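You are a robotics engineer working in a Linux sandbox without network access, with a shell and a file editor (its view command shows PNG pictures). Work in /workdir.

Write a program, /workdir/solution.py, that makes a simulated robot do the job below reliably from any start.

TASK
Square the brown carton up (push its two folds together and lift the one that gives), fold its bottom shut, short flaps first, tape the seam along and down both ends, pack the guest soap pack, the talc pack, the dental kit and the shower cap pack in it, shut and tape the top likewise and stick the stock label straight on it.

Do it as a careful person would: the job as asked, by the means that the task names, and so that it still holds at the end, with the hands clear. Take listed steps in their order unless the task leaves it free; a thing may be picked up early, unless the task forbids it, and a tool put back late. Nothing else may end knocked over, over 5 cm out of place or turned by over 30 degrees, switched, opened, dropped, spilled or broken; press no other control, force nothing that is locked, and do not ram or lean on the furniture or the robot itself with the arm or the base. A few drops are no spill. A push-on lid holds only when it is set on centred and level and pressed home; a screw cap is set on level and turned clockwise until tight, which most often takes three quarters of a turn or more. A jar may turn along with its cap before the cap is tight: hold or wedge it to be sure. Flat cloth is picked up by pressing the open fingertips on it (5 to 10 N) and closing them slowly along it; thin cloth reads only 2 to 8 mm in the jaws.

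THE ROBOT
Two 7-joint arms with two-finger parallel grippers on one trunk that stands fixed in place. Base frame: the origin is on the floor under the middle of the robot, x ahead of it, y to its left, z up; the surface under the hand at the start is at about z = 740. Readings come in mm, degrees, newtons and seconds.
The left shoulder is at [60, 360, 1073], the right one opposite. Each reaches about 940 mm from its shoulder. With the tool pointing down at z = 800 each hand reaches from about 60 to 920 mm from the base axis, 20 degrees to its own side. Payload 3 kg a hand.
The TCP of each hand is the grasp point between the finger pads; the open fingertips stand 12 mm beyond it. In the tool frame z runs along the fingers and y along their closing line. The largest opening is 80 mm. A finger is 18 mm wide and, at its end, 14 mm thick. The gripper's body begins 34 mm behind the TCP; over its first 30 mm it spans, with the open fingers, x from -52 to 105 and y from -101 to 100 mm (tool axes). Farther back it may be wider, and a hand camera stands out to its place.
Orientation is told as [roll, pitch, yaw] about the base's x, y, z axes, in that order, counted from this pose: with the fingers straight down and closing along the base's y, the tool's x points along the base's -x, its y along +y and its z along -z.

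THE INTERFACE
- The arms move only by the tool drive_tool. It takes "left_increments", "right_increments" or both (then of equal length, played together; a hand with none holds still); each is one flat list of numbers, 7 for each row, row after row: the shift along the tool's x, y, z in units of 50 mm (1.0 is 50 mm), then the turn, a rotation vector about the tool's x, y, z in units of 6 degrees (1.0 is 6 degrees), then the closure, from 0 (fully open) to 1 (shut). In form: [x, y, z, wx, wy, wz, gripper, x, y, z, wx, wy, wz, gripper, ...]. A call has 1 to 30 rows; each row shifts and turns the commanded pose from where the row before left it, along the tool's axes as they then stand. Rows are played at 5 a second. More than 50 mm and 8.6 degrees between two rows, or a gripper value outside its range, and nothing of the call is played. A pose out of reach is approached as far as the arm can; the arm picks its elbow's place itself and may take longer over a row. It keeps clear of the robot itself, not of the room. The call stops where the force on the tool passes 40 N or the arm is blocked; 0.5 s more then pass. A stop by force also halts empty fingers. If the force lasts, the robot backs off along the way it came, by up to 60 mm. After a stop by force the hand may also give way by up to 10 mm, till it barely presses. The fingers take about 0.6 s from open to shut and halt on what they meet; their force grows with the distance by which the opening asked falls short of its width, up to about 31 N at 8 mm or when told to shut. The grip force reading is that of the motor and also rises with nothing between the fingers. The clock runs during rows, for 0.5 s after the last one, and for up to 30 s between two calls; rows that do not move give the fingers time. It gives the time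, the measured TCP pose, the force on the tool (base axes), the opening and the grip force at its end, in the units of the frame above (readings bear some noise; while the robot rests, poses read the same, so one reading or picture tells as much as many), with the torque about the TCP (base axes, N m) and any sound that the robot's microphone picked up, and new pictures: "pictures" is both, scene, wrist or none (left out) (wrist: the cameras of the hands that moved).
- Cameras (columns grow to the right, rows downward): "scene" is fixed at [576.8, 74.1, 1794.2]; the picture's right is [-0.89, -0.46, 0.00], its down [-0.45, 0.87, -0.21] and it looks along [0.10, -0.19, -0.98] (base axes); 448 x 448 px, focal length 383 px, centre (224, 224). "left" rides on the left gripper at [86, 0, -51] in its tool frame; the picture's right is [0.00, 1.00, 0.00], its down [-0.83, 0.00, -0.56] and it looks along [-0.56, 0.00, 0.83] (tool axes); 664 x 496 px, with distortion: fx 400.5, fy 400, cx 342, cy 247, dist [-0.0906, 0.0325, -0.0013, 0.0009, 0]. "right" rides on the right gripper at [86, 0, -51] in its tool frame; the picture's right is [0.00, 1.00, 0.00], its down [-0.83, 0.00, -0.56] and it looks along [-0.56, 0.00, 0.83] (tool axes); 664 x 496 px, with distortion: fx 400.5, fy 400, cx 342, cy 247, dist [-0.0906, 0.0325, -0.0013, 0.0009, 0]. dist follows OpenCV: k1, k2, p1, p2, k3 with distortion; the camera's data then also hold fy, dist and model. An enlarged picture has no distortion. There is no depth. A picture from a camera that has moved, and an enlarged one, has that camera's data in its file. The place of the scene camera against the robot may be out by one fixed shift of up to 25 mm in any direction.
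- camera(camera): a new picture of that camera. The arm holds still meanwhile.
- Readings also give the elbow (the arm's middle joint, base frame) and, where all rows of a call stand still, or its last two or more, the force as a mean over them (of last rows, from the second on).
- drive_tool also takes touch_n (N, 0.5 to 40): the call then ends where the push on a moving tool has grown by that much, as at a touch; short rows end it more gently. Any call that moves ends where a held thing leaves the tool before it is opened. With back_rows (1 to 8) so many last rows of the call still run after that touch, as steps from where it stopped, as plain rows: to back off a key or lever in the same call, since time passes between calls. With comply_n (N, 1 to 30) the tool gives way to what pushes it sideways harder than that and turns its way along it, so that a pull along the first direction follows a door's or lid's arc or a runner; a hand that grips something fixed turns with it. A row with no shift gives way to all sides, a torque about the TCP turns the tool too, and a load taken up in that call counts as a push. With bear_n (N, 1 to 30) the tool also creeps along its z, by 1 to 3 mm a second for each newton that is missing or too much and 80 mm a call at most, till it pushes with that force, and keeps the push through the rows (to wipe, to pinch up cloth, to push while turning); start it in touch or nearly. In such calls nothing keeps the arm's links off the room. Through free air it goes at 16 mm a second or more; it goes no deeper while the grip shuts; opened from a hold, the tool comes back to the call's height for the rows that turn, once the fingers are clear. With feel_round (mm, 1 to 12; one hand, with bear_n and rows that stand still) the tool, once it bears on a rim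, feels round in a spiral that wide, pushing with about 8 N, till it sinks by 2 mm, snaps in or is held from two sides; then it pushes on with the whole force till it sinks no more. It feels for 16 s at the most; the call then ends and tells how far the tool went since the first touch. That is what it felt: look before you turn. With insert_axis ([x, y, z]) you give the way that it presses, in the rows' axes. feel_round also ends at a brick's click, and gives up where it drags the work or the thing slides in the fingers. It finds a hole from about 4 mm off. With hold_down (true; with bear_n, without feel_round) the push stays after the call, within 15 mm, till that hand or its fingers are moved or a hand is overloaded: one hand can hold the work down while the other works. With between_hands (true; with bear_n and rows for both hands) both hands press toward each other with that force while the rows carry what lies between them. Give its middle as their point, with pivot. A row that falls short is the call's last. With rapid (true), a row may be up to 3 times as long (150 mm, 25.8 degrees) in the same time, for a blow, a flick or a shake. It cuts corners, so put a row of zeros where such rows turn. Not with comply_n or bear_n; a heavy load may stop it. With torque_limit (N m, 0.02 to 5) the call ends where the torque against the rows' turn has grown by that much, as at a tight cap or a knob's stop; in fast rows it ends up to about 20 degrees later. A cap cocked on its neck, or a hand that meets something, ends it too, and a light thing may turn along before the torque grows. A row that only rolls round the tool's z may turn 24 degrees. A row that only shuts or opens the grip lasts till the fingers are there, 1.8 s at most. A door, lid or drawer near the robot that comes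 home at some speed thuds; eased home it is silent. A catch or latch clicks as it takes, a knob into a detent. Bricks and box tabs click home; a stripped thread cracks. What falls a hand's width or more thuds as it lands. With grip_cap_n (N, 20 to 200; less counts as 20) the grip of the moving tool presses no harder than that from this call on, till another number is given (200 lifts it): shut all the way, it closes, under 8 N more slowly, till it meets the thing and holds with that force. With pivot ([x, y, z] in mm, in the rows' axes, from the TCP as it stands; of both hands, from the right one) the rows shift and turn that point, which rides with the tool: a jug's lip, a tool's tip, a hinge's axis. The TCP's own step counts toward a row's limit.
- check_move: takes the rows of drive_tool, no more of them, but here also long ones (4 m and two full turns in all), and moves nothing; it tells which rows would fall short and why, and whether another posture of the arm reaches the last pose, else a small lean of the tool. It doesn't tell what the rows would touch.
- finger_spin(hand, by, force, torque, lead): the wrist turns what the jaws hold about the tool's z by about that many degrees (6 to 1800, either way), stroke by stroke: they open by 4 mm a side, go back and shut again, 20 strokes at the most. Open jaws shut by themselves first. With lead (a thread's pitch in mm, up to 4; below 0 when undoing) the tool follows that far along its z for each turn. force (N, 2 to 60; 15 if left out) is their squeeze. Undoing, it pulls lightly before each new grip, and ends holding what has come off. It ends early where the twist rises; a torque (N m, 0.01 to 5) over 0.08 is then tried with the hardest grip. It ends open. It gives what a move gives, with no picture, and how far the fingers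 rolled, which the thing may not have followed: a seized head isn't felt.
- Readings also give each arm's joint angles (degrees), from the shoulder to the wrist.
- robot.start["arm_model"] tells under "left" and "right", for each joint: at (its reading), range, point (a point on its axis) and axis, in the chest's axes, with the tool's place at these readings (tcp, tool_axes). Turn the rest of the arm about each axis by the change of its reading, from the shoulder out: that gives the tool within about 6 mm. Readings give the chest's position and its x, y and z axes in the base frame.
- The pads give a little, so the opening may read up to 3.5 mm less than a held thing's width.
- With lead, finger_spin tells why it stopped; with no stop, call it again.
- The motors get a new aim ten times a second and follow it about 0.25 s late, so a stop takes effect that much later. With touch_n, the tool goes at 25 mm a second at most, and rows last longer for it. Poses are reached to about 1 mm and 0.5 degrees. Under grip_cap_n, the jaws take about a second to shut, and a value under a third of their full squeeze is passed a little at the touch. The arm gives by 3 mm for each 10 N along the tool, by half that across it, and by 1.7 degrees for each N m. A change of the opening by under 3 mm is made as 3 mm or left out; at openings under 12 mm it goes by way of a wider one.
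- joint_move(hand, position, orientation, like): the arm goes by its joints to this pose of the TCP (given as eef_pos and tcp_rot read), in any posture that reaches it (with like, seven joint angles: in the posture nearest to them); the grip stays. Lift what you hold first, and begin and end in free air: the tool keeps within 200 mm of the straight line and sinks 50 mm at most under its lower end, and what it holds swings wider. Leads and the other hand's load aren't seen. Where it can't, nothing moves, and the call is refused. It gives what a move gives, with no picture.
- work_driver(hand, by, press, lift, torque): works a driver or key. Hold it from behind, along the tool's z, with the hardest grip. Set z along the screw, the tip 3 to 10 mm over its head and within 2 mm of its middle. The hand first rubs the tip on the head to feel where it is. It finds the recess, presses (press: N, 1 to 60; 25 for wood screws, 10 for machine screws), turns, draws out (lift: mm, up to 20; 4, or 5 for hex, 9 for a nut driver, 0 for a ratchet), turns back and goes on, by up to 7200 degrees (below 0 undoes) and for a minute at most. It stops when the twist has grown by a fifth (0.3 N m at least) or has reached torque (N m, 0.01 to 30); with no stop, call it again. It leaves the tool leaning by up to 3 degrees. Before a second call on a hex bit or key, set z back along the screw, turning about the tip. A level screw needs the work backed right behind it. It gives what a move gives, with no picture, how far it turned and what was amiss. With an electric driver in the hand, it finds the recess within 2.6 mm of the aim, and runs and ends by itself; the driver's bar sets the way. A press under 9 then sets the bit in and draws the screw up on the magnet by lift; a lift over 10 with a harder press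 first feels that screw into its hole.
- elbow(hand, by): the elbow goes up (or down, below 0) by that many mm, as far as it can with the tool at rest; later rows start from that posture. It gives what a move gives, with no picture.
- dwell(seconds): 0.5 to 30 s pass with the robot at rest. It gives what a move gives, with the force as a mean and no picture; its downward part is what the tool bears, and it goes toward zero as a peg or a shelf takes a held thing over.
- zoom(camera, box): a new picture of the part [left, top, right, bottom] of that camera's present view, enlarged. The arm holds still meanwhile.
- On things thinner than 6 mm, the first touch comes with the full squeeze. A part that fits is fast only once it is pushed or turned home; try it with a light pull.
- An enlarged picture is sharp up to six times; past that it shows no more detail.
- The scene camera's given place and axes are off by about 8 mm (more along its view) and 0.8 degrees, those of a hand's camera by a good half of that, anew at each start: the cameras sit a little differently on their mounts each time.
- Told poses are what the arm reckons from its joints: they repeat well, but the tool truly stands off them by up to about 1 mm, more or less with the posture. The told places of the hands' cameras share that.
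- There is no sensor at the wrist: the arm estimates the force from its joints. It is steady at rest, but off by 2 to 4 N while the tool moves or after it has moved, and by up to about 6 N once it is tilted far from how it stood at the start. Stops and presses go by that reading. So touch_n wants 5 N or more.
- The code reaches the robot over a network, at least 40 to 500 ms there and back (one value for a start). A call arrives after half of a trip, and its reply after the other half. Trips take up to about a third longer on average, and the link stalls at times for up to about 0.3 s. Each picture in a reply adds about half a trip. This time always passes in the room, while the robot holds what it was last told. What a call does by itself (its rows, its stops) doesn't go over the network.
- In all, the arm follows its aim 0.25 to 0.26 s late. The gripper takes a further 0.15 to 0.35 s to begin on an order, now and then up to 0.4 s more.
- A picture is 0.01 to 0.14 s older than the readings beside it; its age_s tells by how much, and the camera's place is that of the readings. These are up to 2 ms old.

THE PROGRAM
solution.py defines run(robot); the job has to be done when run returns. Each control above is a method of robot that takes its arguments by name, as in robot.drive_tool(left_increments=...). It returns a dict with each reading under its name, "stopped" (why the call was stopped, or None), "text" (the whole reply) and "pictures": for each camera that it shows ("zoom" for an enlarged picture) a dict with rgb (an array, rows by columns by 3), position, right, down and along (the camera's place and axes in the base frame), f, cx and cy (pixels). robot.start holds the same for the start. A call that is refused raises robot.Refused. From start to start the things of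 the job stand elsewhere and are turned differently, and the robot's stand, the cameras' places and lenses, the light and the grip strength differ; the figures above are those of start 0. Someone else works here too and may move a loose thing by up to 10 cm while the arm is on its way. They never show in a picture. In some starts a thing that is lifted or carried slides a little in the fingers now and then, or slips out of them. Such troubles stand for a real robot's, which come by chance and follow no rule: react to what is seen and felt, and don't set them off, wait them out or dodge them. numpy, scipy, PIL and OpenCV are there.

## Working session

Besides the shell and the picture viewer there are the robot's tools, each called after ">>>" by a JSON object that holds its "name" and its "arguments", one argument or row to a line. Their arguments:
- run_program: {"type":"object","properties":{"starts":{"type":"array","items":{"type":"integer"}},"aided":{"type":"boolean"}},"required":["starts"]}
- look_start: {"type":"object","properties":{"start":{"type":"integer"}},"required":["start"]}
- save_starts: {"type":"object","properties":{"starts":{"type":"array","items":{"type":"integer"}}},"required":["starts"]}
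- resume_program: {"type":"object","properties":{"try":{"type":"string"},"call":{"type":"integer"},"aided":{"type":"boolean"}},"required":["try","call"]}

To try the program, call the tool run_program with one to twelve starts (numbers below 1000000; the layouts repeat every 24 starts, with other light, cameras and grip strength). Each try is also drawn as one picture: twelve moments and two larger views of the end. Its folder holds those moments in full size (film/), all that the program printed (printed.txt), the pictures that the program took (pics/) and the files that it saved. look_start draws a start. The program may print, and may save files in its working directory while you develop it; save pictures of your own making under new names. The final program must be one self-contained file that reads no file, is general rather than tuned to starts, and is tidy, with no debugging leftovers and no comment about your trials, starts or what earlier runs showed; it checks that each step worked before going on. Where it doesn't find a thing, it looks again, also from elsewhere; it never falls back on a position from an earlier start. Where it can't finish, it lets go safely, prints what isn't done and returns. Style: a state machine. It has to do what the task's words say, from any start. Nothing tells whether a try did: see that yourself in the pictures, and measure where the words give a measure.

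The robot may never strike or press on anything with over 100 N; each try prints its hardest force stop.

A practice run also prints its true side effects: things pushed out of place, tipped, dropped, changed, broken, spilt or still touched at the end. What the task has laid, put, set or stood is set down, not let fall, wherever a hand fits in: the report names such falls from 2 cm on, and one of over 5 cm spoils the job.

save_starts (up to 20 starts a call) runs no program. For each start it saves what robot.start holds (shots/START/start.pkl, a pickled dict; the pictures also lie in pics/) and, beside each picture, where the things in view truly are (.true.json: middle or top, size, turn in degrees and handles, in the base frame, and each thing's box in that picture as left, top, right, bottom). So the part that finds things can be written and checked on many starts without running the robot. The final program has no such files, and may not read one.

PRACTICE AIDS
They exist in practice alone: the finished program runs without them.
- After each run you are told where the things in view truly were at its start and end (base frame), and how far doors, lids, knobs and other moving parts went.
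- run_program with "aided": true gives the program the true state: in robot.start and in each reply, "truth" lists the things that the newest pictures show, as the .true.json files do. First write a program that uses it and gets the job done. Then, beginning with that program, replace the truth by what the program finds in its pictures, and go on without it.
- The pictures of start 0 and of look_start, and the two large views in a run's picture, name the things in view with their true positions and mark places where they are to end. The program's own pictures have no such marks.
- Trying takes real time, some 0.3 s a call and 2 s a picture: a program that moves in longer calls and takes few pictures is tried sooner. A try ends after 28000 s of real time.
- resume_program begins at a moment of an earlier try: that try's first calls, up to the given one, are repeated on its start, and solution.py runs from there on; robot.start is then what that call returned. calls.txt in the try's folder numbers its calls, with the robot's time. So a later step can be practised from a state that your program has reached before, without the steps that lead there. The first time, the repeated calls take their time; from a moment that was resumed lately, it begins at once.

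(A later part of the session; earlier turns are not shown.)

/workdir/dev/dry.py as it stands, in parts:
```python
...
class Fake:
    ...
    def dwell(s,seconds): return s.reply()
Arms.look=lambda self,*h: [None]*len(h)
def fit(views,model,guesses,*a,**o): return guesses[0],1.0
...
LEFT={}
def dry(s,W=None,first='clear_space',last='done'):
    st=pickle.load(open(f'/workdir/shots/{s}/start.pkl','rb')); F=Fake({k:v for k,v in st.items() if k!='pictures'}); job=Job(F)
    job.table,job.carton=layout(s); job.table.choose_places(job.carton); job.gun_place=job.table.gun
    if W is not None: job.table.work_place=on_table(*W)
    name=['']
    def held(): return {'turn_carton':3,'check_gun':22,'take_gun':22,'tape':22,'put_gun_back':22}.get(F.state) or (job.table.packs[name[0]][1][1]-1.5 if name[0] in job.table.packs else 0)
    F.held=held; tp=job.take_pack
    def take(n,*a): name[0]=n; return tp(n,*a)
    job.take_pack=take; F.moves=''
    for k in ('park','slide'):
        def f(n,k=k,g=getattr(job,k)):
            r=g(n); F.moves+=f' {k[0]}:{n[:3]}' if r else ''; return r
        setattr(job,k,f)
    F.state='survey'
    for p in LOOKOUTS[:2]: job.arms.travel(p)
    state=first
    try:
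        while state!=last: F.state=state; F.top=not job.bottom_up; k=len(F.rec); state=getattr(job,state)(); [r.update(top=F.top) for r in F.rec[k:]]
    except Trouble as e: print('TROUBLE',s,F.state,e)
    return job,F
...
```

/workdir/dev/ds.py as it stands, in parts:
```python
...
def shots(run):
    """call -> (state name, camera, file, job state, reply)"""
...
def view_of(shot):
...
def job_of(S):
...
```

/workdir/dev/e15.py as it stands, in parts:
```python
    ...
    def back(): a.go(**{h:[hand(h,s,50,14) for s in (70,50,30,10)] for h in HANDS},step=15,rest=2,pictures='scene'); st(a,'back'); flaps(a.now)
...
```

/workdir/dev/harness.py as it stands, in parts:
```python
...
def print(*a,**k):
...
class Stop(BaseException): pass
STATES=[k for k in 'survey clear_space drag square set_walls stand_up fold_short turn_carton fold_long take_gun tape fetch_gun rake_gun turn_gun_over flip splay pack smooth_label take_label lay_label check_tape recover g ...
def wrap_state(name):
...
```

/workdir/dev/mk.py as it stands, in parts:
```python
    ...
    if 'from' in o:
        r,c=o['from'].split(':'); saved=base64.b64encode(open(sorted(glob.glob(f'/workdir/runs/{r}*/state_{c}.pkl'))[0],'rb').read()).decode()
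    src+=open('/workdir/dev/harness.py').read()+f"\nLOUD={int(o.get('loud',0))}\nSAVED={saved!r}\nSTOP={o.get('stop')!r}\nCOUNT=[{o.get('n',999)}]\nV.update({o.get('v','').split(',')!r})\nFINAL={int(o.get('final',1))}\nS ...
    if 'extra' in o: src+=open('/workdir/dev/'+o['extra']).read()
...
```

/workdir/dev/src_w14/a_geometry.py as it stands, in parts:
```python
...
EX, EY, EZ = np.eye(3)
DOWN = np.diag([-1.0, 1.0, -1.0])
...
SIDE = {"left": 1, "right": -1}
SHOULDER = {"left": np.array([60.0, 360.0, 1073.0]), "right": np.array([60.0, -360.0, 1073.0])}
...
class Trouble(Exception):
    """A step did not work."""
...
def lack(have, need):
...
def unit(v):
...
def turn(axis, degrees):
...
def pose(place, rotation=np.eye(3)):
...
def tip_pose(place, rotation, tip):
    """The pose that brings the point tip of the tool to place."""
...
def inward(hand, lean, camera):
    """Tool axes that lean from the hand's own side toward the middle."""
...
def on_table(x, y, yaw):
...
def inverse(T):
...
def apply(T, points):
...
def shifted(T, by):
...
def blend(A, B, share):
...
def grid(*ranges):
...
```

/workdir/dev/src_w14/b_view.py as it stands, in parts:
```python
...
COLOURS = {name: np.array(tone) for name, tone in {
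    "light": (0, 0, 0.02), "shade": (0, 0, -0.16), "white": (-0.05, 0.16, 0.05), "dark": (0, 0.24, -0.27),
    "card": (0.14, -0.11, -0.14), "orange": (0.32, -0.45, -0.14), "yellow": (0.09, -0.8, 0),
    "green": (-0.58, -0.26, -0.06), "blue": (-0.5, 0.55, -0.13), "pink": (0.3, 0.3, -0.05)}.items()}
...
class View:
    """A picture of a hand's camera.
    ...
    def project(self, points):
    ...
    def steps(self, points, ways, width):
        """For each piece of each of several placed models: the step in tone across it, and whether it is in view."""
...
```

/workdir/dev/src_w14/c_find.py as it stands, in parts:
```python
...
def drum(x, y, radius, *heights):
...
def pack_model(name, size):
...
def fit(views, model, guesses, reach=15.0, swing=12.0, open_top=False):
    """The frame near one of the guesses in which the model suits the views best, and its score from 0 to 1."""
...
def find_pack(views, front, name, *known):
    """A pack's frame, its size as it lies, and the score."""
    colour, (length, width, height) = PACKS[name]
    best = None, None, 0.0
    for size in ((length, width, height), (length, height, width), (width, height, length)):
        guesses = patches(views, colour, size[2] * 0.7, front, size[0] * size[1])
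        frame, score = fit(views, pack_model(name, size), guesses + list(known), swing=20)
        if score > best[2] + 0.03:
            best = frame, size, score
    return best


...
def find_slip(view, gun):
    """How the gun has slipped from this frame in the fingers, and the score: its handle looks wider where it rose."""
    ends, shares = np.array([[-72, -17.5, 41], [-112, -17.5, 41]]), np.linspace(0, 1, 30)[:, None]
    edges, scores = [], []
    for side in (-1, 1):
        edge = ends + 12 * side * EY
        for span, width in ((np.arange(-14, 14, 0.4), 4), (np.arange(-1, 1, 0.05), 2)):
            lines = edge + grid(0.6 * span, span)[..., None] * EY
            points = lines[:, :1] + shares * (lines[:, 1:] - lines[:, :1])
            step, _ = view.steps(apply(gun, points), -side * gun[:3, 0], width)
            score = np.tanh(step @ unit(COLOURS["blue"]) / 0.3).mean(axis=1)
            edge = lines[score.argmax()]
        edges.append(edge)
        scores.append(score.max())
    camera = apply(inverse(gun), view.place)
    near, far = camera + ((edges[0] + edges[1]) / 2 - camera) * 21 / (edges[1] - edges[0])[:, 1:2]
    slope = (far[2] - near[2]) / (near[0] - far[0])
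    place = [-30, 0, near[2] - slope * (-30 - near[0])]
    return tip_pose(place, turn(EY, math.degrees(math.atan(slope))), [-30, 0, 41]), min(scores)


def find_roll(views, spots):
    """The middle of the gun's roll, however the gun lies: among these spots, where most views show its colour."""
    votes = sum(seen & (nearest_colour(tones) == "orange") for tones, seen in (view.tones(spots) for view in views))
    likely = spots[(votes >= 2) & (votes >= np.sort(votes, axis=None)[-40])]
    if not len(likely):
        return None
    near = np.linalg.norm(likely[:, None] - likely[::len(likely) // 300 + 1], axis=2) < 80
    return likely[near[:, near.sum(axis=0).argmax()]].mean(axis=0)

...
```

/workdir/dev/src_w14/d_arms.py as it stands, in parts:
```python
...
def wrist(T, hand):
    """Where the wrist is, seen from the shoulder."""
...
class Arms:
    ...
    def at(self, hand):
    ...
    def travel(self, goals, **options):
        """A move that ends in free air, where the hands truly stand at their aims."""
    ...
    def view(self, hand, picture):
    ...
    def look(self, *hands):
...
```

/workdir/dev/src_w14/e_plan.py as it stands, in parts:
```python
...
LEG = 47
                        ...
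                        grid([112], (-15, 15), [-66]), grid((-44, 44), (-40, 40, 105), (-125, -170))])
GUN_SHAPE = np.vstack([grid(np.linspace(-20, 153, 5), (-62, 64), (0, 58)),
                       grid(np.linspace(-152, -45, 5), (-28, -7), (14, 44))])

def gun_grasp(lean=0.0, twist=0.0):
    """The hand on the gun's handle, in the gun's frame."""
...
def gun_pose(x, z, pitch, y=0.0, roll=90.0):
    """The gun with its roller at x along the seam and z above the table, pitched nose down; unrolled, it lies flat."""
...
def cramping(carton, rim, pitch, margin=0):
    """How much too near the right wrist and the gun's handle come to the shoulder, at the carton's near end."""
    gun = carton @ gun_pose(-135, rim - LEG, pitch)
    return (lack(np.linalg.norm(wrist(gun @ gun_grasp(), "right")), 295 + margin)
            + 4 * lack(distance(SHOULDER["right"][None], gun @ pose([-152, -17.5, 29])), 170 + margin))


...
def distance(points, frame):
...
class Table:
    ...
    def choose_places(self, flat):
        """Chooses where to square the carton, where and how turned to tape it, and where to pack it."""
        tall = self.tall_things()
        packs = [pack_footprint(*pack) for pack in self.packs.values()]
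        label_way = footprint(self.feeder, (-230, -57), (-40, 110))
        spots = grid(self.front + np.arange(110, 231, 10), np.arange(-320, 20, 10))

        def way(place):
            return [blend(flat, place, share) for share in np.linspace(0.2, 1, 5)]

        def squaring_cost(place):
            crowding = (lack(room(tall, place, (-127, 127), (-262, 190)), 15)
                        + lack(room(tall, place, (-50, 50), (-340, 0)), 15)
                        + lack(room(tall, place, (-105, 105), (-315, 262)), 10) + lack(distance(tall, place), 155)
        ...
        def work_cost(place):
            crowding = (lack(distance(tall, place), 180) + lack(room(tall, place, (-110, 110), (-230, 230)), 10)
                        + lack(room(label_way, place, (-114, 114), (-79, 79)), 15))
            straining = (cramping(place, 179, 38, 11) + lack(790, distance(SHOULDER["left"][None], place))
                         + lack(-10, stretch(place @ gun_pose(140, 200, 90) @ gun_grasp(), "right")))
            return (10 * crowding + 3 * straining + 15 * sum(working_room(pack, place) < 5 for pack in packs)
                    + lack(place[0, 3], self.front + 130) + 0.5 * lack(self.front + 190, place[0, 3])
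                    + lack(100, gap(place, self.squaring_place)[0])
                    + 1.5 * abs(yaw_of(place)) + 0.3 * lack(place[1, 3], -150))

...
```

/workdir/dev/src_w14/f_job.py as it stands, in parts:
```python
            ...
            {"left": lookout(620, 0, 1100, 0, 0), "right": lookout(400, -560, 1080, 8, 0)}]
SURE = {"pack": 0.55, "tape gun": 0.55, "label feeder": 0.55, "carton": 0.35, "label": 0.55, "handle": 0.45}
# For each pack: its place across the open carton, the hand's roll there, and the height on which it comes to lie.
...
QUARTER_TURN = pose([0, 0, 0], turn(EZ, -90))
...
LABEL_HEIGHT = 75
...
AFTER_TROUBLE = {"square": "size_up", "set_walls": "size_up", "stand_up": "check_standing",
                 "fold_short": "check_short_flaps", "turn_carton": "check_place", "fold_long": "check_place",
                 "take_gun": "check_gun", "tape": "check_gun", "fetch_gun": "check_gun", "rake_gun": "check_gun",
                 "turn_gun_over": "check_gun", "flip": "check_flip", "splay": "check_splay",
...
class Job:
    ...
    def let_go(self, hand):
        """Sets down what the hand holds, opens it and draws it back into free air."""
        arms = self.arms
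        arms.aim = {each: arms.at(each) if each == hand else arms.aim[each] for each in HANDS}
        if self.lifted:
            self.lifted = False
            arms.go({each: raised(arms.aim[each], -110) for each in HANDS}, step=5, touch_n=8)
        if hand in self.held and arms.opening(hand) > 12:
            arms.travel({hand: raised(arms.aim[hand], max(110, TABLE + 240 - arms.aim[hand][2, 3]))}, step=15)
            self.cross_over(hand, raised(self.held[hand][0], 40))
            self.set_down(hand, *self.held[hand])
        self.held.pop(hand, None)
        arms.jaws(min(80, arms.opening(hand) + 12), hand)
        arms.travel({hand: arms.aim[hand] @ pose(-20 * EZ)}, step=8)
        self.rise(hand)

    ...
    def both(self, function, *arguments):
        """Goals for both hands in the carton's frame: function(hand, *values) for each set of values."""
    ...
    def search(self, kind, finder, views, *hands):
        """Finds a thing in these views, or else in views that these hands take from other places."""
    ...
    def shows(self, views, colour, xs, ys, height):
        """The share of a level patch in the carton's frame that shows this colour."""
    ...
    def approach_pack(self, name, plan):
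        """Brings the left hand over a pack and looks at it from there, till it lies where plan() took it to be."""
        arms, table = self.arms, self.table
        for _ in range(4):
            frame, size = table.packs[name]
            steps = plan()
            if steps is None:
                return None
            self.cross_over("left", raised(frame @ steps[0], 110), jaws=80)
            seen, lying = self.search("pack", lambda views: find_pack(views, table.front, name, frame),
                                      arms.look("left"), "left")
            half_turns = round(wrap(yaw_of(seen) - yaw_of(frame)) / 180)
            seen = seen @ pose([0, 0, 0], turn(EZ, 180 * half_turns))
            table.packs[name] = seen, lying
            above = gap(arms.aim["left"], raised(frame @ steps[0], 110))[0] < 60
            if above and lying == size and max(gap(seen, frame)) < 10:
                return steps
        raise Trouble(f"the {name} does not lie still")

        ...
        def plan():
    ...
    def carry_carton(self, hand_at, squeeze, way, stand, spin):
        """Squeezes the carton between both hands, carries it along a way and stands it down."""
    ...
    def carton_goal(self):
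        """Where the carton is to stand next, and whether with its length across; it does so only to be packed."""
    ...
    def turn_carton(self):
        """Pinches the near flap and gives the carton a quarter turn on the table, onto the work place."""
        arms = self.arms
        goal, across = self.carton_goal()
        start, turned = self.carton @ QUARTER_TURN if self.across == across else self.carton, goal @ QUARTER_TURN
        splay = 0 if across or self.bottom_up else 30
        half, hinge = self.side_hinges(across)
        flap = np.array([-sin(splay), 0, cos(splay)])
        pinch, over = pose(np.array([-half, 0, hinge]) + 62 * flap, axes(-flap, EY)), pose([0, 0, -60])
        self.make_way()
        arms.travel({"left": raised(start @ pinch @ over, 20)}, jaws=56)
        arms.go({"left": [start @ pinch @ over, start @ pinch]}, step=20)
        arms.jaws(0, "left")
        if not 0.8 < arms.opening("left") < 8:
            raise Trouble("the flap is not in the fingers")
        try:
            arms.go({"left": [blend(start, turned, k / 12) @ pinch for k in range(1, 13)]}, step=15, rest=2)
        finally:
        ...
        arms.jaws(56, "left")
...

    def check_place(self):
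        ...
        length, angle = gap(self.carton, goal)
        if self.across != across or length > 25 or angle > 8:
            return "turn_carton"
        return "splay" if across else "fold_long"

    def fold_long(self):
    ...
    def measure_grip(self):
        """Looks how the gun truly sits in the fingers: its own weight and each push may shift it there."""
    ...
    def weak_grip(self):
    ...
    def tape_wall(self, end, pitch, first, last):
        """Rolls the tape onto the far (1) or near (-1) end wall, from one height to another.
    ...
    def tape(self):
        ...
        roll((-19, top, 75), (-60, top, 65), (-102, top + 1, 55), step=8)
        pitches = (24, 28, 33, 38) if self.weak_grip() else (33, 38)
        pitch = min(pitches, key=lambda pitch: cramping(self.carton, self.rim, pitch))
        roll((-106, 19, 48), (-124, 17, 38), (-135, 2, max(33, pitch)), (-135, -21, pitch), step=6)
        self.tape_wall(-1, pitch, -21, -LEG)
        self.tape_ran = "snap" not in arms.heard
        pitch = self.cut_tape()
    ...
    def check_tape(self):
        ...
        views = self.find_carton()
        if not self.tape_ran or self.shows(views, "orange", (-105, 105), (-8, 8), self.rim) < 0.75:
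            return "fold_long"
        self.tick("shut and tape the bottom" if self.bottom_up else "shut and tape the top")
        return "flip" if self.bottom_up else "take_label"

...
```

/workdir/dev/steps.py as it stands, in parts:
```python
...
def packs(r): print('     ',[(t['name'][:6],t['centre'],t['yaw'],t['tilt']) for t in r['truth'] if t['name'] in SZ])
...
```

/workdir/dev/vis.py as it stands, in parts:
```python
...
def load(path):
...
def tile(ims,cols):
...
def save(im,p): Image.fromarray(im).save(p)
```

```bash
cd /workdir/dev; cat ds.py; cat > tx.py <<'E'
from ds import *
import re
ims=[]
def along(view,gun,lo=8,hi=16):
    slides=np.arange(-8,30,0.5)
    edge=grid([-41],np.linspace(lo,hi,9),[4])
    step,seen=view.steps(apply(gun,edge+slides[:,None,None]*EX),gun[:3,1],3)
    score=np.tanh(step@unit(COLOURS['orange'])/0.25).mean(axis=1)
    return slides,score
for s in (24,29,30,32,33,35,36,38,39,40):
    run=f'093_start{s}'; P=shots(run); st,log=pickle.load(open(f'/workdir/runs/{run}/log.pkl','rb'))
    truth=re.findall(r'true c\[([^\]]*)\]',open(f'/workdir/runs/{run}/log.txt').read()); last=None; k0=0; out=''
    for n,stt,k,kw,r in log:
        if 'right_eef_pos' in r: last=r
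        if k=='camera' and stt=='tape':
            S=P[n][3]; v=View(load(P[n][2]),S['arms']['mount']['right'],S['arms']['table_tone']['right'])
            T=pose(last['right_eef_pos'],Rotation.from_euler('xyz',last['right_tcp_rot'],degrees=True).as_matrix()@DOWN)@inverse(shifted(gun_grasp(),9.5*EX))
            sl,sc=find_slip(v,T); G=T@sl if sc>.45 else T
            a,b=along(v,G); i=np.abs(b).argmax(); out+=f' {a[i]:.0f}({truth[k0].split()[0][:-1]}):{b[i]:.2f}'; k0+=1
            if k0 in (1,2,3) and s in (24,30,33,38):
                im=load(P[n][2])['rgb'].copy()
                for x in (0,10,20):
                    for p in v.project(apply(G,grid([-41+x],np.linspace(0,16,5),[4]))): cv2.circle(im,tuple(np.round(p).astype(int)),2,(0,255,0),-1)
                ims.append(im[220:,380:])
            if k0>9: break
    print(s,out)
save(tile(ims,4),'m1.png')
E
python3 tx.py
```

```text
from off import *
def shots(run):
    """call -> (state name, camera, file, job state, reply)"""
    d=f'/workdir/runs/{run}'; st,log=pickle.load(open(d+'/log.pkl','rb'))
    fs=[f for f in sorted(glob.glob(d+'/pics/*.png'),key=lambda f:int(f.split('/')[-1].split('_')[0])) if not os.path.basename(f).startswith('000_')]
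    cams=[(n,s,kw['camera'],r) for n,s,k,kw,r in log if k=='camera']
    calls=sorted(int(f.split('_')[-1][:-4]) for f in glob.glob(d+'/state_*.pkl')); out={}
    for (n,s,c,r),f in zip(cams,fs):
        k=max(k for k in calls if k<n) if s!='survey' else calls[1]
        out[n]=(s,c,f,pickle.load(open(d+f'/state_{k}.pkl','rb'))[1])
    return out
def view_of(shot):
    s,c,f,S=shot; return View(load(f),S['arms']['mount'][c],S['arms']['table_tone'][c],80)
def job_of(S):
    job=Job.__new__(Job); job.__dict__.update(S['job']); job.table=Table(0,0); job.table.__dict__.update(S['table']); return job
def looks(run):
    P=shots(run)
    for n,a in P.items():
        b=P.get(n+1)
        if b and a[1]=='left' and b[1]=='right' and a[0]!='survey':
            job=job_of(a[3]); V=[view_of(a),view_of(b)]
            if a[0] in('check_standing','check_flip'): job.shape='open'
            if a[0]=='check_flip': job.bottom_up=False
            model = {"flat": FLAT_CARTON}.get(job.shape) or [(["card"], block(*((157, 227) if job.across else (227, 157)), job.rim))]
            if a[0]=='size_up': model=tube_model(90); job.shape='tube'
            job.carton,sc=fit(V,model,[job.carton],36,12,job.shape=='open')
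            yield a[0],n,job,V,[a[2],b[2]]
24  28(-0):0.95 2(-0):-0.95 3(-0):-0.99 4(0):-0.99 2(1):-0.99 28(0):0.97 28(0):0.97 3(-0):-0.99 2(0):-0.99 3(0):-0.99
29  28(0):0.98 28(-0):0.98 2(0):-0.98 28(0):0.98 3(0):-0.98 28(-1):0.94 29(-1):0.98 28(0):0.98 2(0):-0.89 3(1):-0.76
30  26(-0):0.95 29(2):0.98 4(2):-0.98 30(3):0.98 27(3):0.98 28(-0):0.97 30(3):0.98 4(2):-0.99 4(3):-0.99 30(3):0.99
32  26(-0):0.99 29(2):1.00 6(2):-0.99 6(2):-0.74 5(2):-0.67 26(0):1.00 28(3):1.00 28(3):0.99 4(2):-0.68 6(3):-0.39
33  27(-0):0.95 28(-0):0.95 4(1):-0.98 4(1):-0.99 4(1):-0.98 28(-0):0.98 28(0):0.95 3(1):-0.99 3(0):-0.99 4(1):-0.98
35  28(-1):0.87 2(-1):-0.89 2(0):-0.95 2(0):-0.91 2(0):-0.94 4(-1):-0.80 2(-1):-0.88 2(1):-0.97 2(1):-0.90 2(-0):-0.84
36  26(1):0.95 25(1):0.95 4(0):-0.97 4(0):-0.97 3(1):-0.96 27(1):0.98 4(1):-0.95 2(0):-0.98 3(1):-0.97 26(0):0.95
38  30(125):0.54 2(2):-0.82 4(2):-0.94 4(3):-0.98 6(4):-0.99 6(3):-0.98 3(-0):-0.95 4(-0):-0.96 3(1):-0.98 3(0):-0.98
39  24(0):0.89 2(0):-0.93 2(-0):-0.98 2(1):-0.98 2(0):-0.97 25(1):0.94 26(1):0.96 4(-0):-0.98 3(1):-0.98 2(0):-0.96
40  29(-1):0.93 30(-0):0.96 28(-1):0.94 29(-1):0.96 28(-1):0.96 29(-0):0.97 4(0):-0.97 29(0):0.97 30(1):0.97 26(-1):0.90
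```

View /workdir/dev/m1.png

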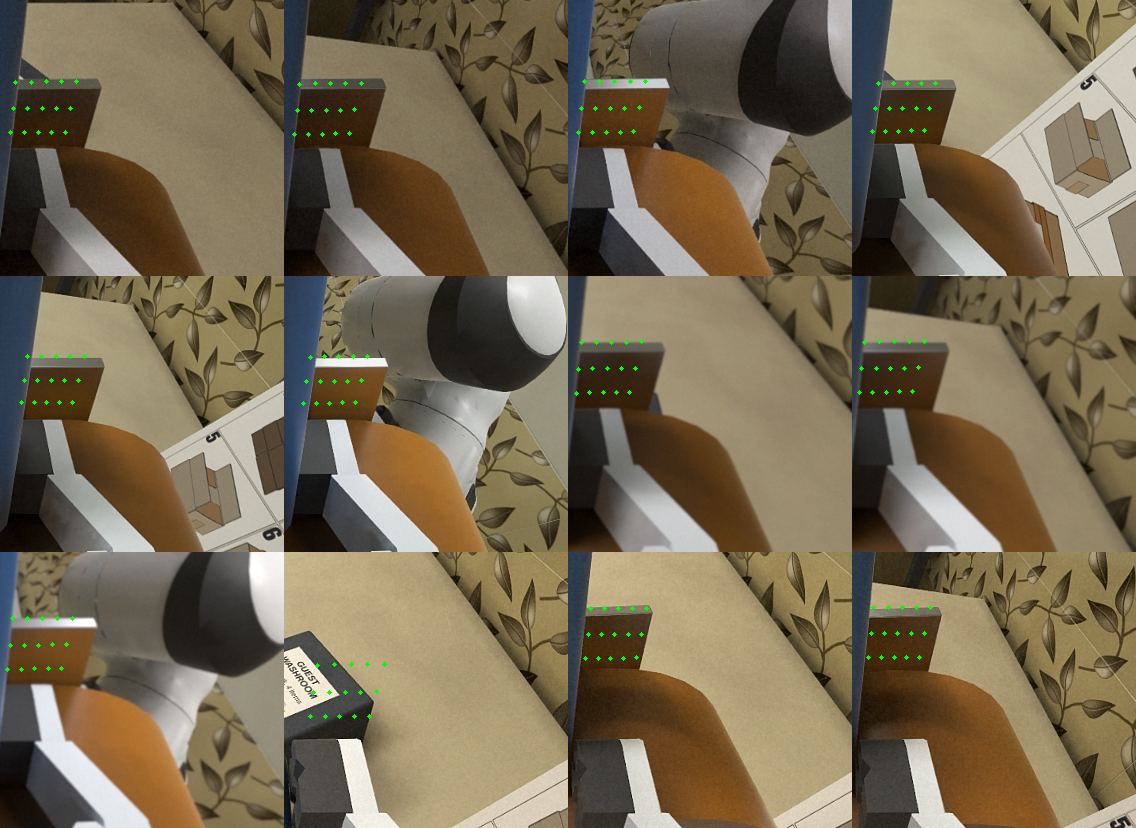

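```bash
cd /workdir/dev; sed -i 's/a,b=along(v,G); i=np.abs(b).argmax(); out+=.*; k0+=1/a,b=along(v,G,10,17); b=-b; i=np.where((a>=0)\&(a<9),b,-9).argmax(); j=np.where(a>=11,b,-9).argmax(); out+=f" {a[i]:.0f}:{b[i]:.1f}|{a[j]:.0f}:{b[j]:.1f}"; k0+=1/; s/np.arange(-8,30,0.5)/np.arange(-8,40,0.5)/' tx.py; python3 tx.py
cat > tp.py <<'E'
from ds import *
P=shots('093_start33')
for n,a in P.items():
    if 27<n<100 and a[0]=='clear_space':
        job=job_of(a[3]); out=''
        for hide in (0,1):
            v=view_of(a)
            if hide: v.hide(apply(job.table.feeder,grid((-60,0),(-42,42),[75])))
            for size in ((125,36,28),(125,28,36)):
                f,s=fit([v],pack_model('dental kit',size),[on_table(770,18,169)],swing=20); out+=f' {f[:2,3].round()} {s:.2f}'
            out+=' |'
        print(n,out)
E
python3 tp.py | head -8; sed -n '/^def pack_model/,/^def /p' ../src/c_find.py
```

```text
24  3:0.9|11:0.3 2:1.0|22:0.2 3:1.0|11:0.1 4:1.0|14:0.2 2:1.0|16:0.2 4:0.9|14:0.3 4:1.0|24:0.3 3:1.0|11:0.1 2:1.0|14:0.1 3:1.0|11:0.2
29  2:0.9|16:0.3 2:0.9|15:0.3 2:1.0|12:0.1 3:1.0|11:0.1 3:1.0|14:0.1 2:0.9|12:0.3 2:0.9|14:0.3 2:1.0|12:0.1 2:1.0|11:0.2 3:1.0|16:0.3
30  3:0.9|12:0.3 5:1.0|14:0.3 4:1.0|11:0.2 7:1.0|11:0.3 6:1.0|11:0.2 4:0.9|14:0.3 6:1.0|18:0.2 4:1.0|16:0.1 4:1.0|16:0.1 6:1.0|11:0.3
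32  2:0.9|16:0.3 4:1.0|18:0.3 6:1.0|17:0.1 6:1.0|11:0.3 6:0.9|11:0.4 2:0.9|11:0.3 4:0.9|16:0.3 5:1.0|14:0.1 4:0.9|11:0.3 6:0.6|20:0.4
33  4:0.8|14:0.3 4:0.9|13:0.2 4:1.0|12:0.2 4:1.0|13:0.2 4:1.0|14:0.1 5:0.9|16:0.4 4:0.9|14:0.2 3:1.0|12:0.1 3:1.0|12:0.1 4:1.0|12:0.1
35  2:0.8|14:0.3 2:0.9|11:0.2 2:1.0|24:0.2 2:1.0|25:0.3 2:1.0|11:0.2 4:0.9|12:0.4 3:0.9|14:0.2 2:1.0|23:0.2 2:1.0|23:0.2 2:1.0|15:0.3
36  3:0.9|16:0.3 3:0.9|12:0.2 4:1.0|11:0.2 4:1.0|12:0.2 3:1.0|11:0.2 4:0.8|12:0.3 4:1.0|21:0.2 3:1.0|11:0.1 3:1.0|11:0.1 3:1.0|11:0.1
38  3:0.0|18:0.3 2:0.8|15:0.4 4:0.9|20:0.3 4:1.0|11:0.2 6:1.0|28:0.1 6:1.0|27:0.2 3:0.9|13:0.3 4:1.0|14:0.2 3:1.0|24:0.1 3:1.0|24:0.2
39  3:0.8|13:0.4 2:0.9|14:0.2 2:1.0|12:0.1 2:1.0|11:0.1 3:1.0|11:0.1 3:0.8|13:0.3 4:0.9|13:0.3 4:1.0|12:0.1 3:1.0|12:0.1 3:1.0|11:0.1
40  2:0.9|12:0.4 4:1.0|16:0.3 3:0.9|12:0.3 4:0.9|12:0.3 4:0.9|12:0.4 4:0.9|12:0.3 4:1.0|11:0.2 4:1.0|12:0.2 5:1.0|11:0.3 2:0.8|11:0.3
29  [769.  18.] 0.70 [767.  14.] 0.53 | [769.  18.] 0.70 [767.  14.] 0.53 |
31  [771.  18.] 0.60 [775.  13.] 0.59 | [769.  18.] 0.68 [774.  13.] 0.62 |
33  [769.  18.] 0.58 [767.  14.] 0.58 | [770.  17.] 0.66 [773.  12.] 0.63 |
35  [770.  17.] 0.60 [775.  13.] 0.59 | [769.  18.] 0.67 [775.  13.] 0.62 |
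43  [770.  18.] 0.58 [762.  15.] 0.57 | [771.  18.] 0.66 [773.  13.] 0.63 |
45  [771.  17.] 0.61 [775.  13.] 0.59 | [769.  18.] 0.68 [775.  12.] 0.61 |
47  [769.  18.] 0.58 [762.  15.] 0.57 | [770.  18.] 0.66 [773.  13.] 0.62 |
49  [771.  17.] 0.60 [775.  13.] 0.59 | [771.  18.] 0.67 [774.  13.] 0.61 |
def pack_model(name, size):
    return [([PACKS[name][0], "white"], block(*size))]


def tube_model(angle):
```

```bash
cd /workdir; python3 - <<'E'
def sub(p,*pairs):
    s=open(p).read()
    for a,b in pairs:
        assert s.count(a)==1,(s.count(a),a)
        s=s.replace(a,b)
    open(p,'w').write(s)
sub('src/c_find.py',
("        if score > best[2] + 0.03:","        if score > best[2] + 0.05:"),
('''    return tip_pose(place, turn(EY, math.degrees(math.atan(slope))), [-30, 0, 41]), min(scores)
''','''    return tip_pose(place, turn(EY, math.degrees(math.atan(slope))), [-30, 0, 41]), min(scores)


def find_slide(view, gun):
    """How far the gun has slid forward from this frame in the fingers, by the rear edge of its side plate."""
    slides = np.arange(-3, 37, 0.5)
    edges = grid([-38], np.linspace(10, 17, 9), [4]) + slides[:, None, None] * EX
    step, _ = view.steps(apply(gun, edges), -gun[:3, 1], 3)
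    score = np.tanh(step @ unit(COLOURS["orange"]) / 0.25).mean(axis=1)
    return slides[score.argmax()] if score.max() > 0.55 else 0.0
'''))
sub('src/e_plan.py',
('''GUN_SHAPE = np.vstack([grid(np.linspace(-20, 153, 5), (-62, 64), (0, 58)),
''','''GUN_SHAPE = np.vstack([drum(33.5, 10, 54, 0, 58), grid(np.linspace(-20, 153, 5), [-62], (0, 58)),
                       grid([120], [0], (0, 58)), grid([153], [-30], (0, 58)),
'''),
('''    gun = carton @ gun_pose(-135, rim - LEG, pitch)
    return (lack(np.linalg.norm(wrist(gun @ gun_grasp(), "right")), 295 + margin)
            + 4 * lack(distance(SHOULDER["right"][None], gun @ pose([-152, -17.5, 29])), 170 + margin))
''','''    gun = carton @ gun_pose(-135, rim, pitch)
    return (lack(np.linalg.norm(wrist(gun @ gun_grasp(), "right")), 280 + margin)
            + lack(distance(SHOULDER["right"][None], gun @ pose([-152, -17.5, 29])), 165 + margin))
'''),
('''            straining = (cramping(place, 179, 38, 11) + lack(790, distance(SHOULDER["left"][None], place))
''','''            straining = (3 * cramping(place, 179, 38) + cramping(place, 179, 38, 20)
                         + lack(790, distance(SHOULDER["left"][None], place))
'''),
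("np.arange(110, 231, 10)","np.arange(110, 241, 10)"))
sub('src/f_job.py',
('"handle": 0.45}','"handle": 0.4}'),
('''        arms, table = self.arms, self.table
        for _ in range(4):
            frame, size = table.packs[name]
            steps = plan()
''','''        arms, table = self.arms, self.table

        def find(views):
            for view in views:
                view.hide(apply(table.feeder, grid((-60, 0), (-42, 42), [LABEL_HEIGHT])))
            return find_pack(views, table.front, name, frame)

        for _ in range(4):
            frame, size = table.packs[name]
            steps = plan()
'''),
('''            seen, lying = self.search("pack", lambda views: find_pack(views, table.front, name, frame),
                                      arms.look("left"), "left")
''','''            seen, lying = self.search("pack", find, arms.look("left"), "left")
'''),
('''        arms = self.arms
        slip, score = find_slip(arms.look("right")[0], arms.at("right") @ inverse(self.grip))
        if score > SURE["handle"]:
            self.grip = inverse(slip) @ self.grip
            self.held["right"] = self.table.gun @ self.grip, 23.5
''','''        view, gun = *self.arms.look("right"), self.arms.at("right") @ inverse(self.grip)
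        slip, score = find_slip(view, gun)
        if score < SURE["handle"]:
            raise Trouble("the gun has slipped in the fingers")
        self.grip = inverse(slip @ pose(find_slide(view, gun @ slip) * EX)) @ self.grip
        self.held["right"] = self.table.gun @ self.grip, 23.5
'''),
('''        arms = self.arms
        self.measure_grip()
        x, _, z =''','''        arms = self.arms
        x, _, z ='''),
('''        pitches = (24, 28, 33, 38) if self.weak_grip() else (33, 38)
''','''        pitches, sag = ((24, 28, 33, 38), 7) if self.weak_grip() else ((33, 38), 0)
'''),
('''(-135, -21, pitch), step=6)
        self.tape_wall(-1, pitch, -21, -LEG)
''','''(-135, sag - 21, pitch), step=6)
        self.tape_wall(-1, pitch, sag - 21, sag - LEG)
'''),
('''        if not self.tape_ran or self.shows(views, "orange", (-105, 105), (-8, 8), self.rim) < 0.75:
            return "fold_long"
''','''        if not self.tape_ran or self.shows(views, "orange", (-105, 105), (-8, 8), self.rim) < 0.75:
            return "check_place"
'''),
('''        start, turned = self.carton @ QUARTER_TURN if self.across == across else self.carton, goal @ QUARTER_TURN
''','''        start, turned = self.carton, goal @ QUARTER_TURN
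'''),
('''        if self.across != across or length > 25 or angle > 8:
            return "turn_carton"
        return "splay" if across else "fold_long"
''','''        if self.across != across:
            return "turn_carton"
        if length > 25 or angle > 8:
            return "shove"
        return "splay" if across else "fold_long"

    def shove(self):
        """Takes a carton that stands out of place between both hands and slides it back."""
        goal, across = self.carton_goal()
        way = inverse(self.carton) @ goal

        def hand_at(hand, share, height, overlap):
            place = [0, SIDE[hand] * ((113.5 if across else 78.5) - overlap), self.rim + height]
            return blend(np.eye(4), way, share) @ tip_pose(place, inward(hand, 55, EZ), [9, 0, 12])

        self.arms.travel(self.both(hand_at, (0, 120, -70), (0, -30, -50)), jaws=80)
        self.carry_carton(hand_at, (0, -40), [(1, -40)], (1, -40), spin=3)
        self.arms.travel(self.both(hand_at, (1, 120, -70)))
        self.carton = goal
        return "check_place"
'''),
('''"turn_carton": "check_place", "fold_long": "check_place",
                 "take_gun"''','''"turn_carton": "check_place", "shove": "check_place",
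                 "fold_long": "check_place", "take_gun"'''))
sub('dev/harness.py',("'survey clear_space drag","'shove survey clear_space drag"))
open('dev/harness.py','a').write('''_fsl=find_slide
def find_slide(view,gun):
    r=_fsl(view,gun); print(f' slide {r:.1f}',end=''); return r
''')
E
sed -n '/^AFTER_TROUBLE/,/^MOST/p' src/f_job.py; cd dev; git diff 2>/dev/null | head -0; (cd /workdir/dev; cp -r ../src /tmp/new_src; time python3 dry.py) 2>&1 | cut -c1-230
```

```text
AFTER_TROUBLE = {"square": "size_up", "set_walls": "size_up", "stand_up": "check_standing",
                 "fold_short": "check_short_flaps", "turn_carton": "check_place", "shove": "check_place",
                 "fold_long": "check_place", "take_gun": "check_gun", "tape": "check_gun", "fetch_gun": "check_gun", "rake_gun": "check_gun",
                 "turn_gun_over": "check_gun", "flip": "check_flip", "splay": "check_splay",
                 "pack": "check_pack", "take_label": "check_label", "lay_label": "check_label",
                 "smooth_label": "check_label"}
MOST_VISITS = collections.defaultdict(lambda: 6, clear_space=20, pack=12, check_pack=12, check_gun=14, recover=8)
multiprocessing.pool.RemoteTraceback: 
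"""
Traceback (most recent call last):
  File "/workdir/dev/dry.py", line 146, in one
    job,F=dry(s); t=job.table
          ~~~^^^
  File "/workdir/dev/dry.py", line 130, in dry
    while state!=last: F.state=state; F.top=not job.bottom_up; k=len(F.rec); state=getattr(job,state)(); [r.update(top=F.top) for r in F.rec[k:]]
                                                                                   ~~~~~~~~~~~~~~~~~~^^
  File "<string>", line 1233, in clear_space
  File "<string>", line 1226, in move_a_pack
  File "/workdir/dev/dry.py", line 124, in f
    r=g(n); F.moves+=f' {k[0]}:{n[:3]}' if r else ''; return r
  File "<string>", line 1199, in park
  File "<string>", line 1183, in approach_pack
  File "<string>", line 1076, in search
  File "<string>", line 1174, in find
AttributeError: 'NoneType' object has no attribute 'hide'
"""

The above exception was the direct cause of the following exception:

Traceback (most recent call last):
  File "/workdir/dev/dry.py", line 151, in <module>
    for o in p.imap(one,list(map(int,sys.argv[1:])) or range(24)): print(o,flush=True)
             ~~~~~~^^^^^^^^^^^^^^^^^^^^^^^^^^^^^^^^^^^^^^^^^^^^^^
AttributeError: 'NoneType' object has no attribute 'hide'

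real	0m2.915s
user	0m5.554s
sys	0m0.079s
```

```bash
cd /workdir; python3 - <<'E'
p='src/f_job.py'; s=open(p).read()
a=s.index('AFTER_TROUBLE = '); b=s.index('MOST_VISITS')
s=s[:a]+'''AFTER_TROUBLE = {state: check for check, states in {
    "size_up": ("square", "set_walls"), "check_standing": ("stand_up",), "check_short_flaps": ("fold_short",),
    "check_place": ("turn_carton", "shove", "fold_long"), "check_flip": ("flip",), "check_splay": ("splay",),
    "check_gun": ("take_gun", "tape", "fetch_gun", "rake_gun", "turn_gun_over"), "check_pack": ("pack",),
    "check_label": ("take_label", "lay_label", "smooth_label")}.items() for state in states}
'''+s[b:]
s=s.replace('''MOST_VISITS = collections.defaultdict(lambda: 6, clear_space=20, pack=12, check_pack=12, check_gun=14, recover=8)
''','''MOST_VISITS = collections.defaultdict(lambda: 6, clear_space=20, pack=12, check_pack=12, check_place=12, check_gun=14,
                                      recover=10)
''')
open(p,'w').write(s)
p='dev/dry.py'; s=open(p).read()
s=s.replace("Arms.look=lambda self,*h: [None]*len(h)","class NV:\n    def hide(s,p): pass\nArms.look=lambda self,*h: [NV()]*len(h)")
s=s.replace("16:320,","16:316,").replace("last='done'):","last='done'):")
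open(p,'w').write(s)
E
cd dev; time python3 dry.py 2>&1 | cut -c1-250
```

```text
0 Q[ 657. -170.] W[ 647. -150.]0 rll p:gue p:den P24/0 P24/0 || stand_u:L j7+8
1 Q[ 540. -170.] W[ 580. -160.]10 rrlrrrrl p:gue p:den P24/0 P24/0 || 
2 Q[ 548. -270.] W[ 578. -270.]5 rrlrrrrl p:gue p:den P33/0 P33/0 || 
3 Q[ 657. -170.] W[ 647. -150.]0 rll p:den P24/0 P24/0 || stand_u:L j7+8
4 Q[ 487. -170.] W[ 557. -230.]15 llrlrrrrr p:gue p:den P38/0 P38/0 || 
5 Q[ 588. -200.] W[ 618. -190.]0 rrlrrrrl p:gue P24/0 P24/0 || tape:R j4+7
6 Q[ 607. -100.] W[ 617. -150.]0 rlllr p:tal p:gue P28/0 P24/0 || tape:R j4+6 | tape22:R sv5
7 Q[ 638. -170.] W[ 638. -160.]0 rll p:gue p:den P24/0 P24/0 || 
8 Q[ 637. -170.] W[ 637. -160.]0 rl p:gue s:den p:den s:tal P24/0 P24/0 || 
9 Q[ 627. -200.] W[ 647. -150.]0 rll p:tal p:den P24/0 P24/0 || 
10 Q[ 657. -170.] W[ 647. -160.]0 rll p:gue p:den P24/0 P24/0 || 
11 Q[ 588. -200.] W[ 598. -180.]5 rrrlrrrl p:gue P24/0 P24/0 || tape:R j4+8
12 Q[ 627. -190.] W[ 627. -190.]0 lrll p:sho p:gue s:den P24/0 P24/0 || 
13 Q[ 530. -210.] W[ 570. -200.]10 rrlrrrrrl p:sho s:den p:den P28/0 P28/0 || 
14 Q[ 588. -170.] W[ 618. -200.]0 rrrlrrrl p:den P24/0 P24/0 || tape:R j4+7
15 Q[ 608. -220.] W[ 618. -150.]0 rll p:gue p:sho p:den p:tal P28/0 P24/0 || tape:R j4+6 | pack22:L sv5 | take_la2:L j6-7
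16 Q[ 446. -170.] W[ 556. -260.]5 lllrrlrrrrl p:gue p:den P38/0 P38/0 || 
17 Q[ 637. -170.] W[ 637. -160.]5 lrl p:gue p:den P24/0 P24/0 || 
18 Q[ 677. -140.] W[ 677. -160.]-5 lrlr p:sho p:gue p:den P24/0 P24/0 || stand_u:L j7+5 | stand_u:R j7+7 | tape:R j4+6 | take_la2:L j4-7
19 Q[ 548. -170.] W[ 568. -200.]10 rlrrrrrl s:gue p:gue P33/0 P33/0 || 
20 Q[ 578. -180.] W[ 608. -210.]0 lrrlrrrrl p:tal p:gue s:den P28/0 P24/0 || tape:R j4+7
21 Q[ 647. -180.] W[ 637. -170.]0 rll p:tal p:den s:gue p:gue P24/0 P24/0 || 
22 Q[ 578. -100.] W[ 618. -150.]0 lrl s:den p:den s:tal P28/0 P24/0 || tape:R j4+6 | tape22:R sv3
23 Q[ 627. -130.] W[ 647. -150.]0 rll s:den p:den P24/0 P24/0 || 
real	1m32.354s
user	2m58.056s
sys	0m0.348s
```

```bash
cd /workdir; ls runs/093_start40/state_50*; python3 dev/mk.py from=093_start40:503 n=6 v=shove
```

```text
runs/093_start40/state_501.pkl
runs/093_start40/state_503.pkl
runs/093_start40/state_509.pkl
```

>>> {"name": "resume_program", "arguments": {
  "try": "093_start40",
  "call": 503,
  "aided": true
}}

```text
start 40: the program ran to its end; ended at 1126 s after 46 calls; force stops 0; side effects: gc carton back top is still touched; gc carton front top is still touched; gc gun is still touched; picture: runs/094_start40/film.png
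truly, at the start (base frame, mm): guest soap pack middle [416.0, 75.0, 756.0], turned 44.0 degrees; brown carton inside top [437.0, -159.0, 818.0], turned -107.0 degrees; talc pack middle [543.0, 147.0, 757.0], turned -74.0 degrees; dental kit middle [680.0, -105.0, 754.0], turned -58.0 degrees; shower cap pack middle [638.0, 232.0, 754.0], turned 30.0 degrees; stock label middle [648.0, 53.0, 815.0], turned -84.0 degrees; label feeder middle [674.0, 55.0, 777.0], turned -84.0 degrees; brown carton back wall middle [435.0, -315.0, 751.0], turned to 178.0 degrees (shut 90.0, open 0.0); brown carton back top flap middle [520.0, -342.0, 751.0], turned to 0.0 degrees (shut 90.0, open 0.0); brown carton back bottom flap middle [350.0, -289.0, 751.0], turned to 0.0 degrees (shut 90.0, open 0.0); brown carton front top flap middle [564.0, -198.0, 742.0], turned to 0.0 degrees (shut 90.0, open 0.0); brown carton left wall middle [490.0, -139.0, 748.0], turned to 2.0 degrees (shut 90.0, open 0.0); brown carton left top flap middle [571.0, -164.0, 748.0], turned to 0.0 degrees (shut 90.0, open 0.0); brown carton front bottom flap middle [394.0, -146.0, 742.0], turned to 0.0 degrees (shut 90.0, open 0.0); brown carton left bottom flap middle [408.0, -114.0, 748.0], turned to 0.0 degrees (shut 90.0, open 0.0); blue tape gun middle [545.0, -591.0, 769.0], turned 10.0 degrees
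truly, at the end (base frame, mm): brown carton middle [543.0, -336.0, 792.0], turned 175.0 degrees; dental kit middle [549.0, -267.0, 819.0], turned -95.0 degrees; stock label middle [648.0, 53.0, 815.0], turned -84.0 degrees; brown carton right top flap middle [476.0, -253.0, 839.0], turned to 90.0 degrees (shut 90.0, open 0.0); blue tape gun middle [562.0, -596.0, 769.0], turned 5.0 degrees; brown carton right wall middle [438.0, -250.0, 792.0], turned to 89.3 degrees (shut 90.0, open 0.0); brown carton back top flap middle [552.0, -221.0, 843.0], turned to 90.3 degrees (shut 90.0, open 0.0); brown carton front top flap middle [547.0, -298.0, 843.0], turned to 90.1 degrees (shut 90.0, open 0.0); brown carton back wall middle [555.0, -183.0, 792.0], turned to 90.7 degrees (shut 90.0, open 0.0); brown carton left top flap middle [623.0, -267.0, 839.0], turned to 90.0 degrees (shut 90.0, open 0.0); brown carton left wall middle [661.0, -269.0, 792.0], turned to 89.3 degrees (shut 90.0, open 0.0); label feeder middle [674.0, 55.0, 777.0], turned -84.0 degrees; leaflet middle [855.0, -312.0, 873.0], turned -87.0 degrees
truly, parts that move: brown carton back wall turns from 90 (shut) to 0 (open) degrees: 178 at the start, 45 to 178 on the way, 90.7 at the end; brown carton back top flap turns from 90 (shut) to 0 (open) degrees: 0 at the start, -74 to 90.3 on the way, 90.3 at the end; brown carton back bottom flap turns from 90 (shut) to 0 (open) degrees: 0 at the start, 0 to 90.3 on the way, 90 at the end; brown carton front top flap turns from 90 (shut) to 0 (open) degrees: 0 at the start, -73 to 90.1 on the way, 90.1 at the end; brown carton left wall turns from 90 (shut) to 0 (open) degrees: 2 at the start, 2 to 135 on the way, 89.3 at the end; brown carton left top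 flap turns from 90 (shut) to 0 (open) degrees: 0 at the start, -74.8 to 138.6 on the way, 90 at the end; brown carton front bottom flap turns from 90 (shut) to 0 (open) degrees: 0 at the start, -0.1 to 90.3 on the way, 90 at the end; brown carton left bottom flap turns from 90 (shut) to 0 (open) degrees: 0 at the start, 0 to 141.5 on the way, 89.7 at the end
STOP at tape 548
END 548 1125.6
```

```bash
cd /workdir; sed 's/  fits [0-9. ]*//g; s/ tal=.*//' runs/094_start40/log.txt | cut -c1-300
```

```text
[check_tape 503]fits 0.61 0.61  C [ 541. -210.] 25 s=0.61 a=90 e=[-2.1 -2.8] -0.4 W=89.3 B[. . . 90] T[88 88 53 53] t90
[check_place 509]C [ 541. -210.] 25 s=0.62 a=90 e=[-2.1 -2.8] -0.3 W=89.3 B[. . . 90] T[88 88 53 53] t90
[shove 512]
    #513 L p=[479. -80. 814.] e=[-2.3  0.2 -0.5] F=[ 2.2 -0.9 -4.1] o=80.0 R p=[ 602. -340.  814.] e=[ 0.1  1.2 -0.3] F=[-1.4 -0.2 -0.2] o=80.0 snap 
    #514 L p=[ 497. -112.  804.] e=[ 0.8 -0.3 -0.4] F=[ 0.1  0.7 -3.5] o=80.0 R p=[ 586. -309.  805.] e=[-0.4 -0.4  0.1] F=[-0.6 -1.1 -0.5] o=80.0 snap  between_hands=0.650
    #515 L p=[ 504. -126.  804.] e=[-0.3  3.6 -0.7] F=[-3.4  9.1 -2.7] o=80.0 R p=[ 581. -296.  805.] e=[ 1.7 -4.6  0.8] F=[ 2.2 -9.7 -1. ] o=80.0 snap  between_hands=9.709
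    #516 L p=[ 556. -166.  804.] e=[ 2.7  4.4 -0.9] F=[-0.6  7.7 -2.8] o=80.0 R p=[ 538. -354.  805.] e=[ 0.2 -4.3  0.6] F=[ 0.  -7.1  2. ] o=80.0 snap 
    #517 L p=[ 556. -166.  804.] e=[ 2.7  4.3 -0.8] F=[-0.7  7.5 -2.9] o=80.0 R p=[ 538. -354.  805.] e=[ 0.3 -4.4  0.6] F=[-0.3 -7.2  2.5] o=80.0 snap 
    #518 L p=[ 557. -143.  805.] e=[ 0.7 -0.8  0.4] F=[-1.3 -2.8 -3.7] o=80.0 R p=[ 535. -378.  804.] e=[-0.4 -0.1 -0.2] F=[-0.9  1.4  1.1] o=80.0 snap 
    #519 L p=[561. -98. 965.] e=[ 0.4 -0.6  0.1] F=[ 1.2  0.4 -4.7] o=80.0 R p=[ 531. -423.  965.] e=[-0.6 -0.1  0.4] F=[-1.9 -0.5  0.2] o=80.0 snap [check_place 519]C [ 550. -259.] -5 s=0.64 a=90 e=[1.1 0.5] -0.2 W=89.3 B[. . . 90] T[88 88 53 53] t90
[fold_long 522][take_gun 539]  gun [ 556. -596.] 6 s=0.82STOP at tape 548
END 548 1125.6
W=89.3 B[. . 90 .] T[90 90 90 90] t90 den=[-1, 8, 79]t4
```

```bash
cd /workdir; rm -rf dev/src_w14; cp -r src dev/src_w14; python3 dev/mk.py
```

```text
(no output)
```

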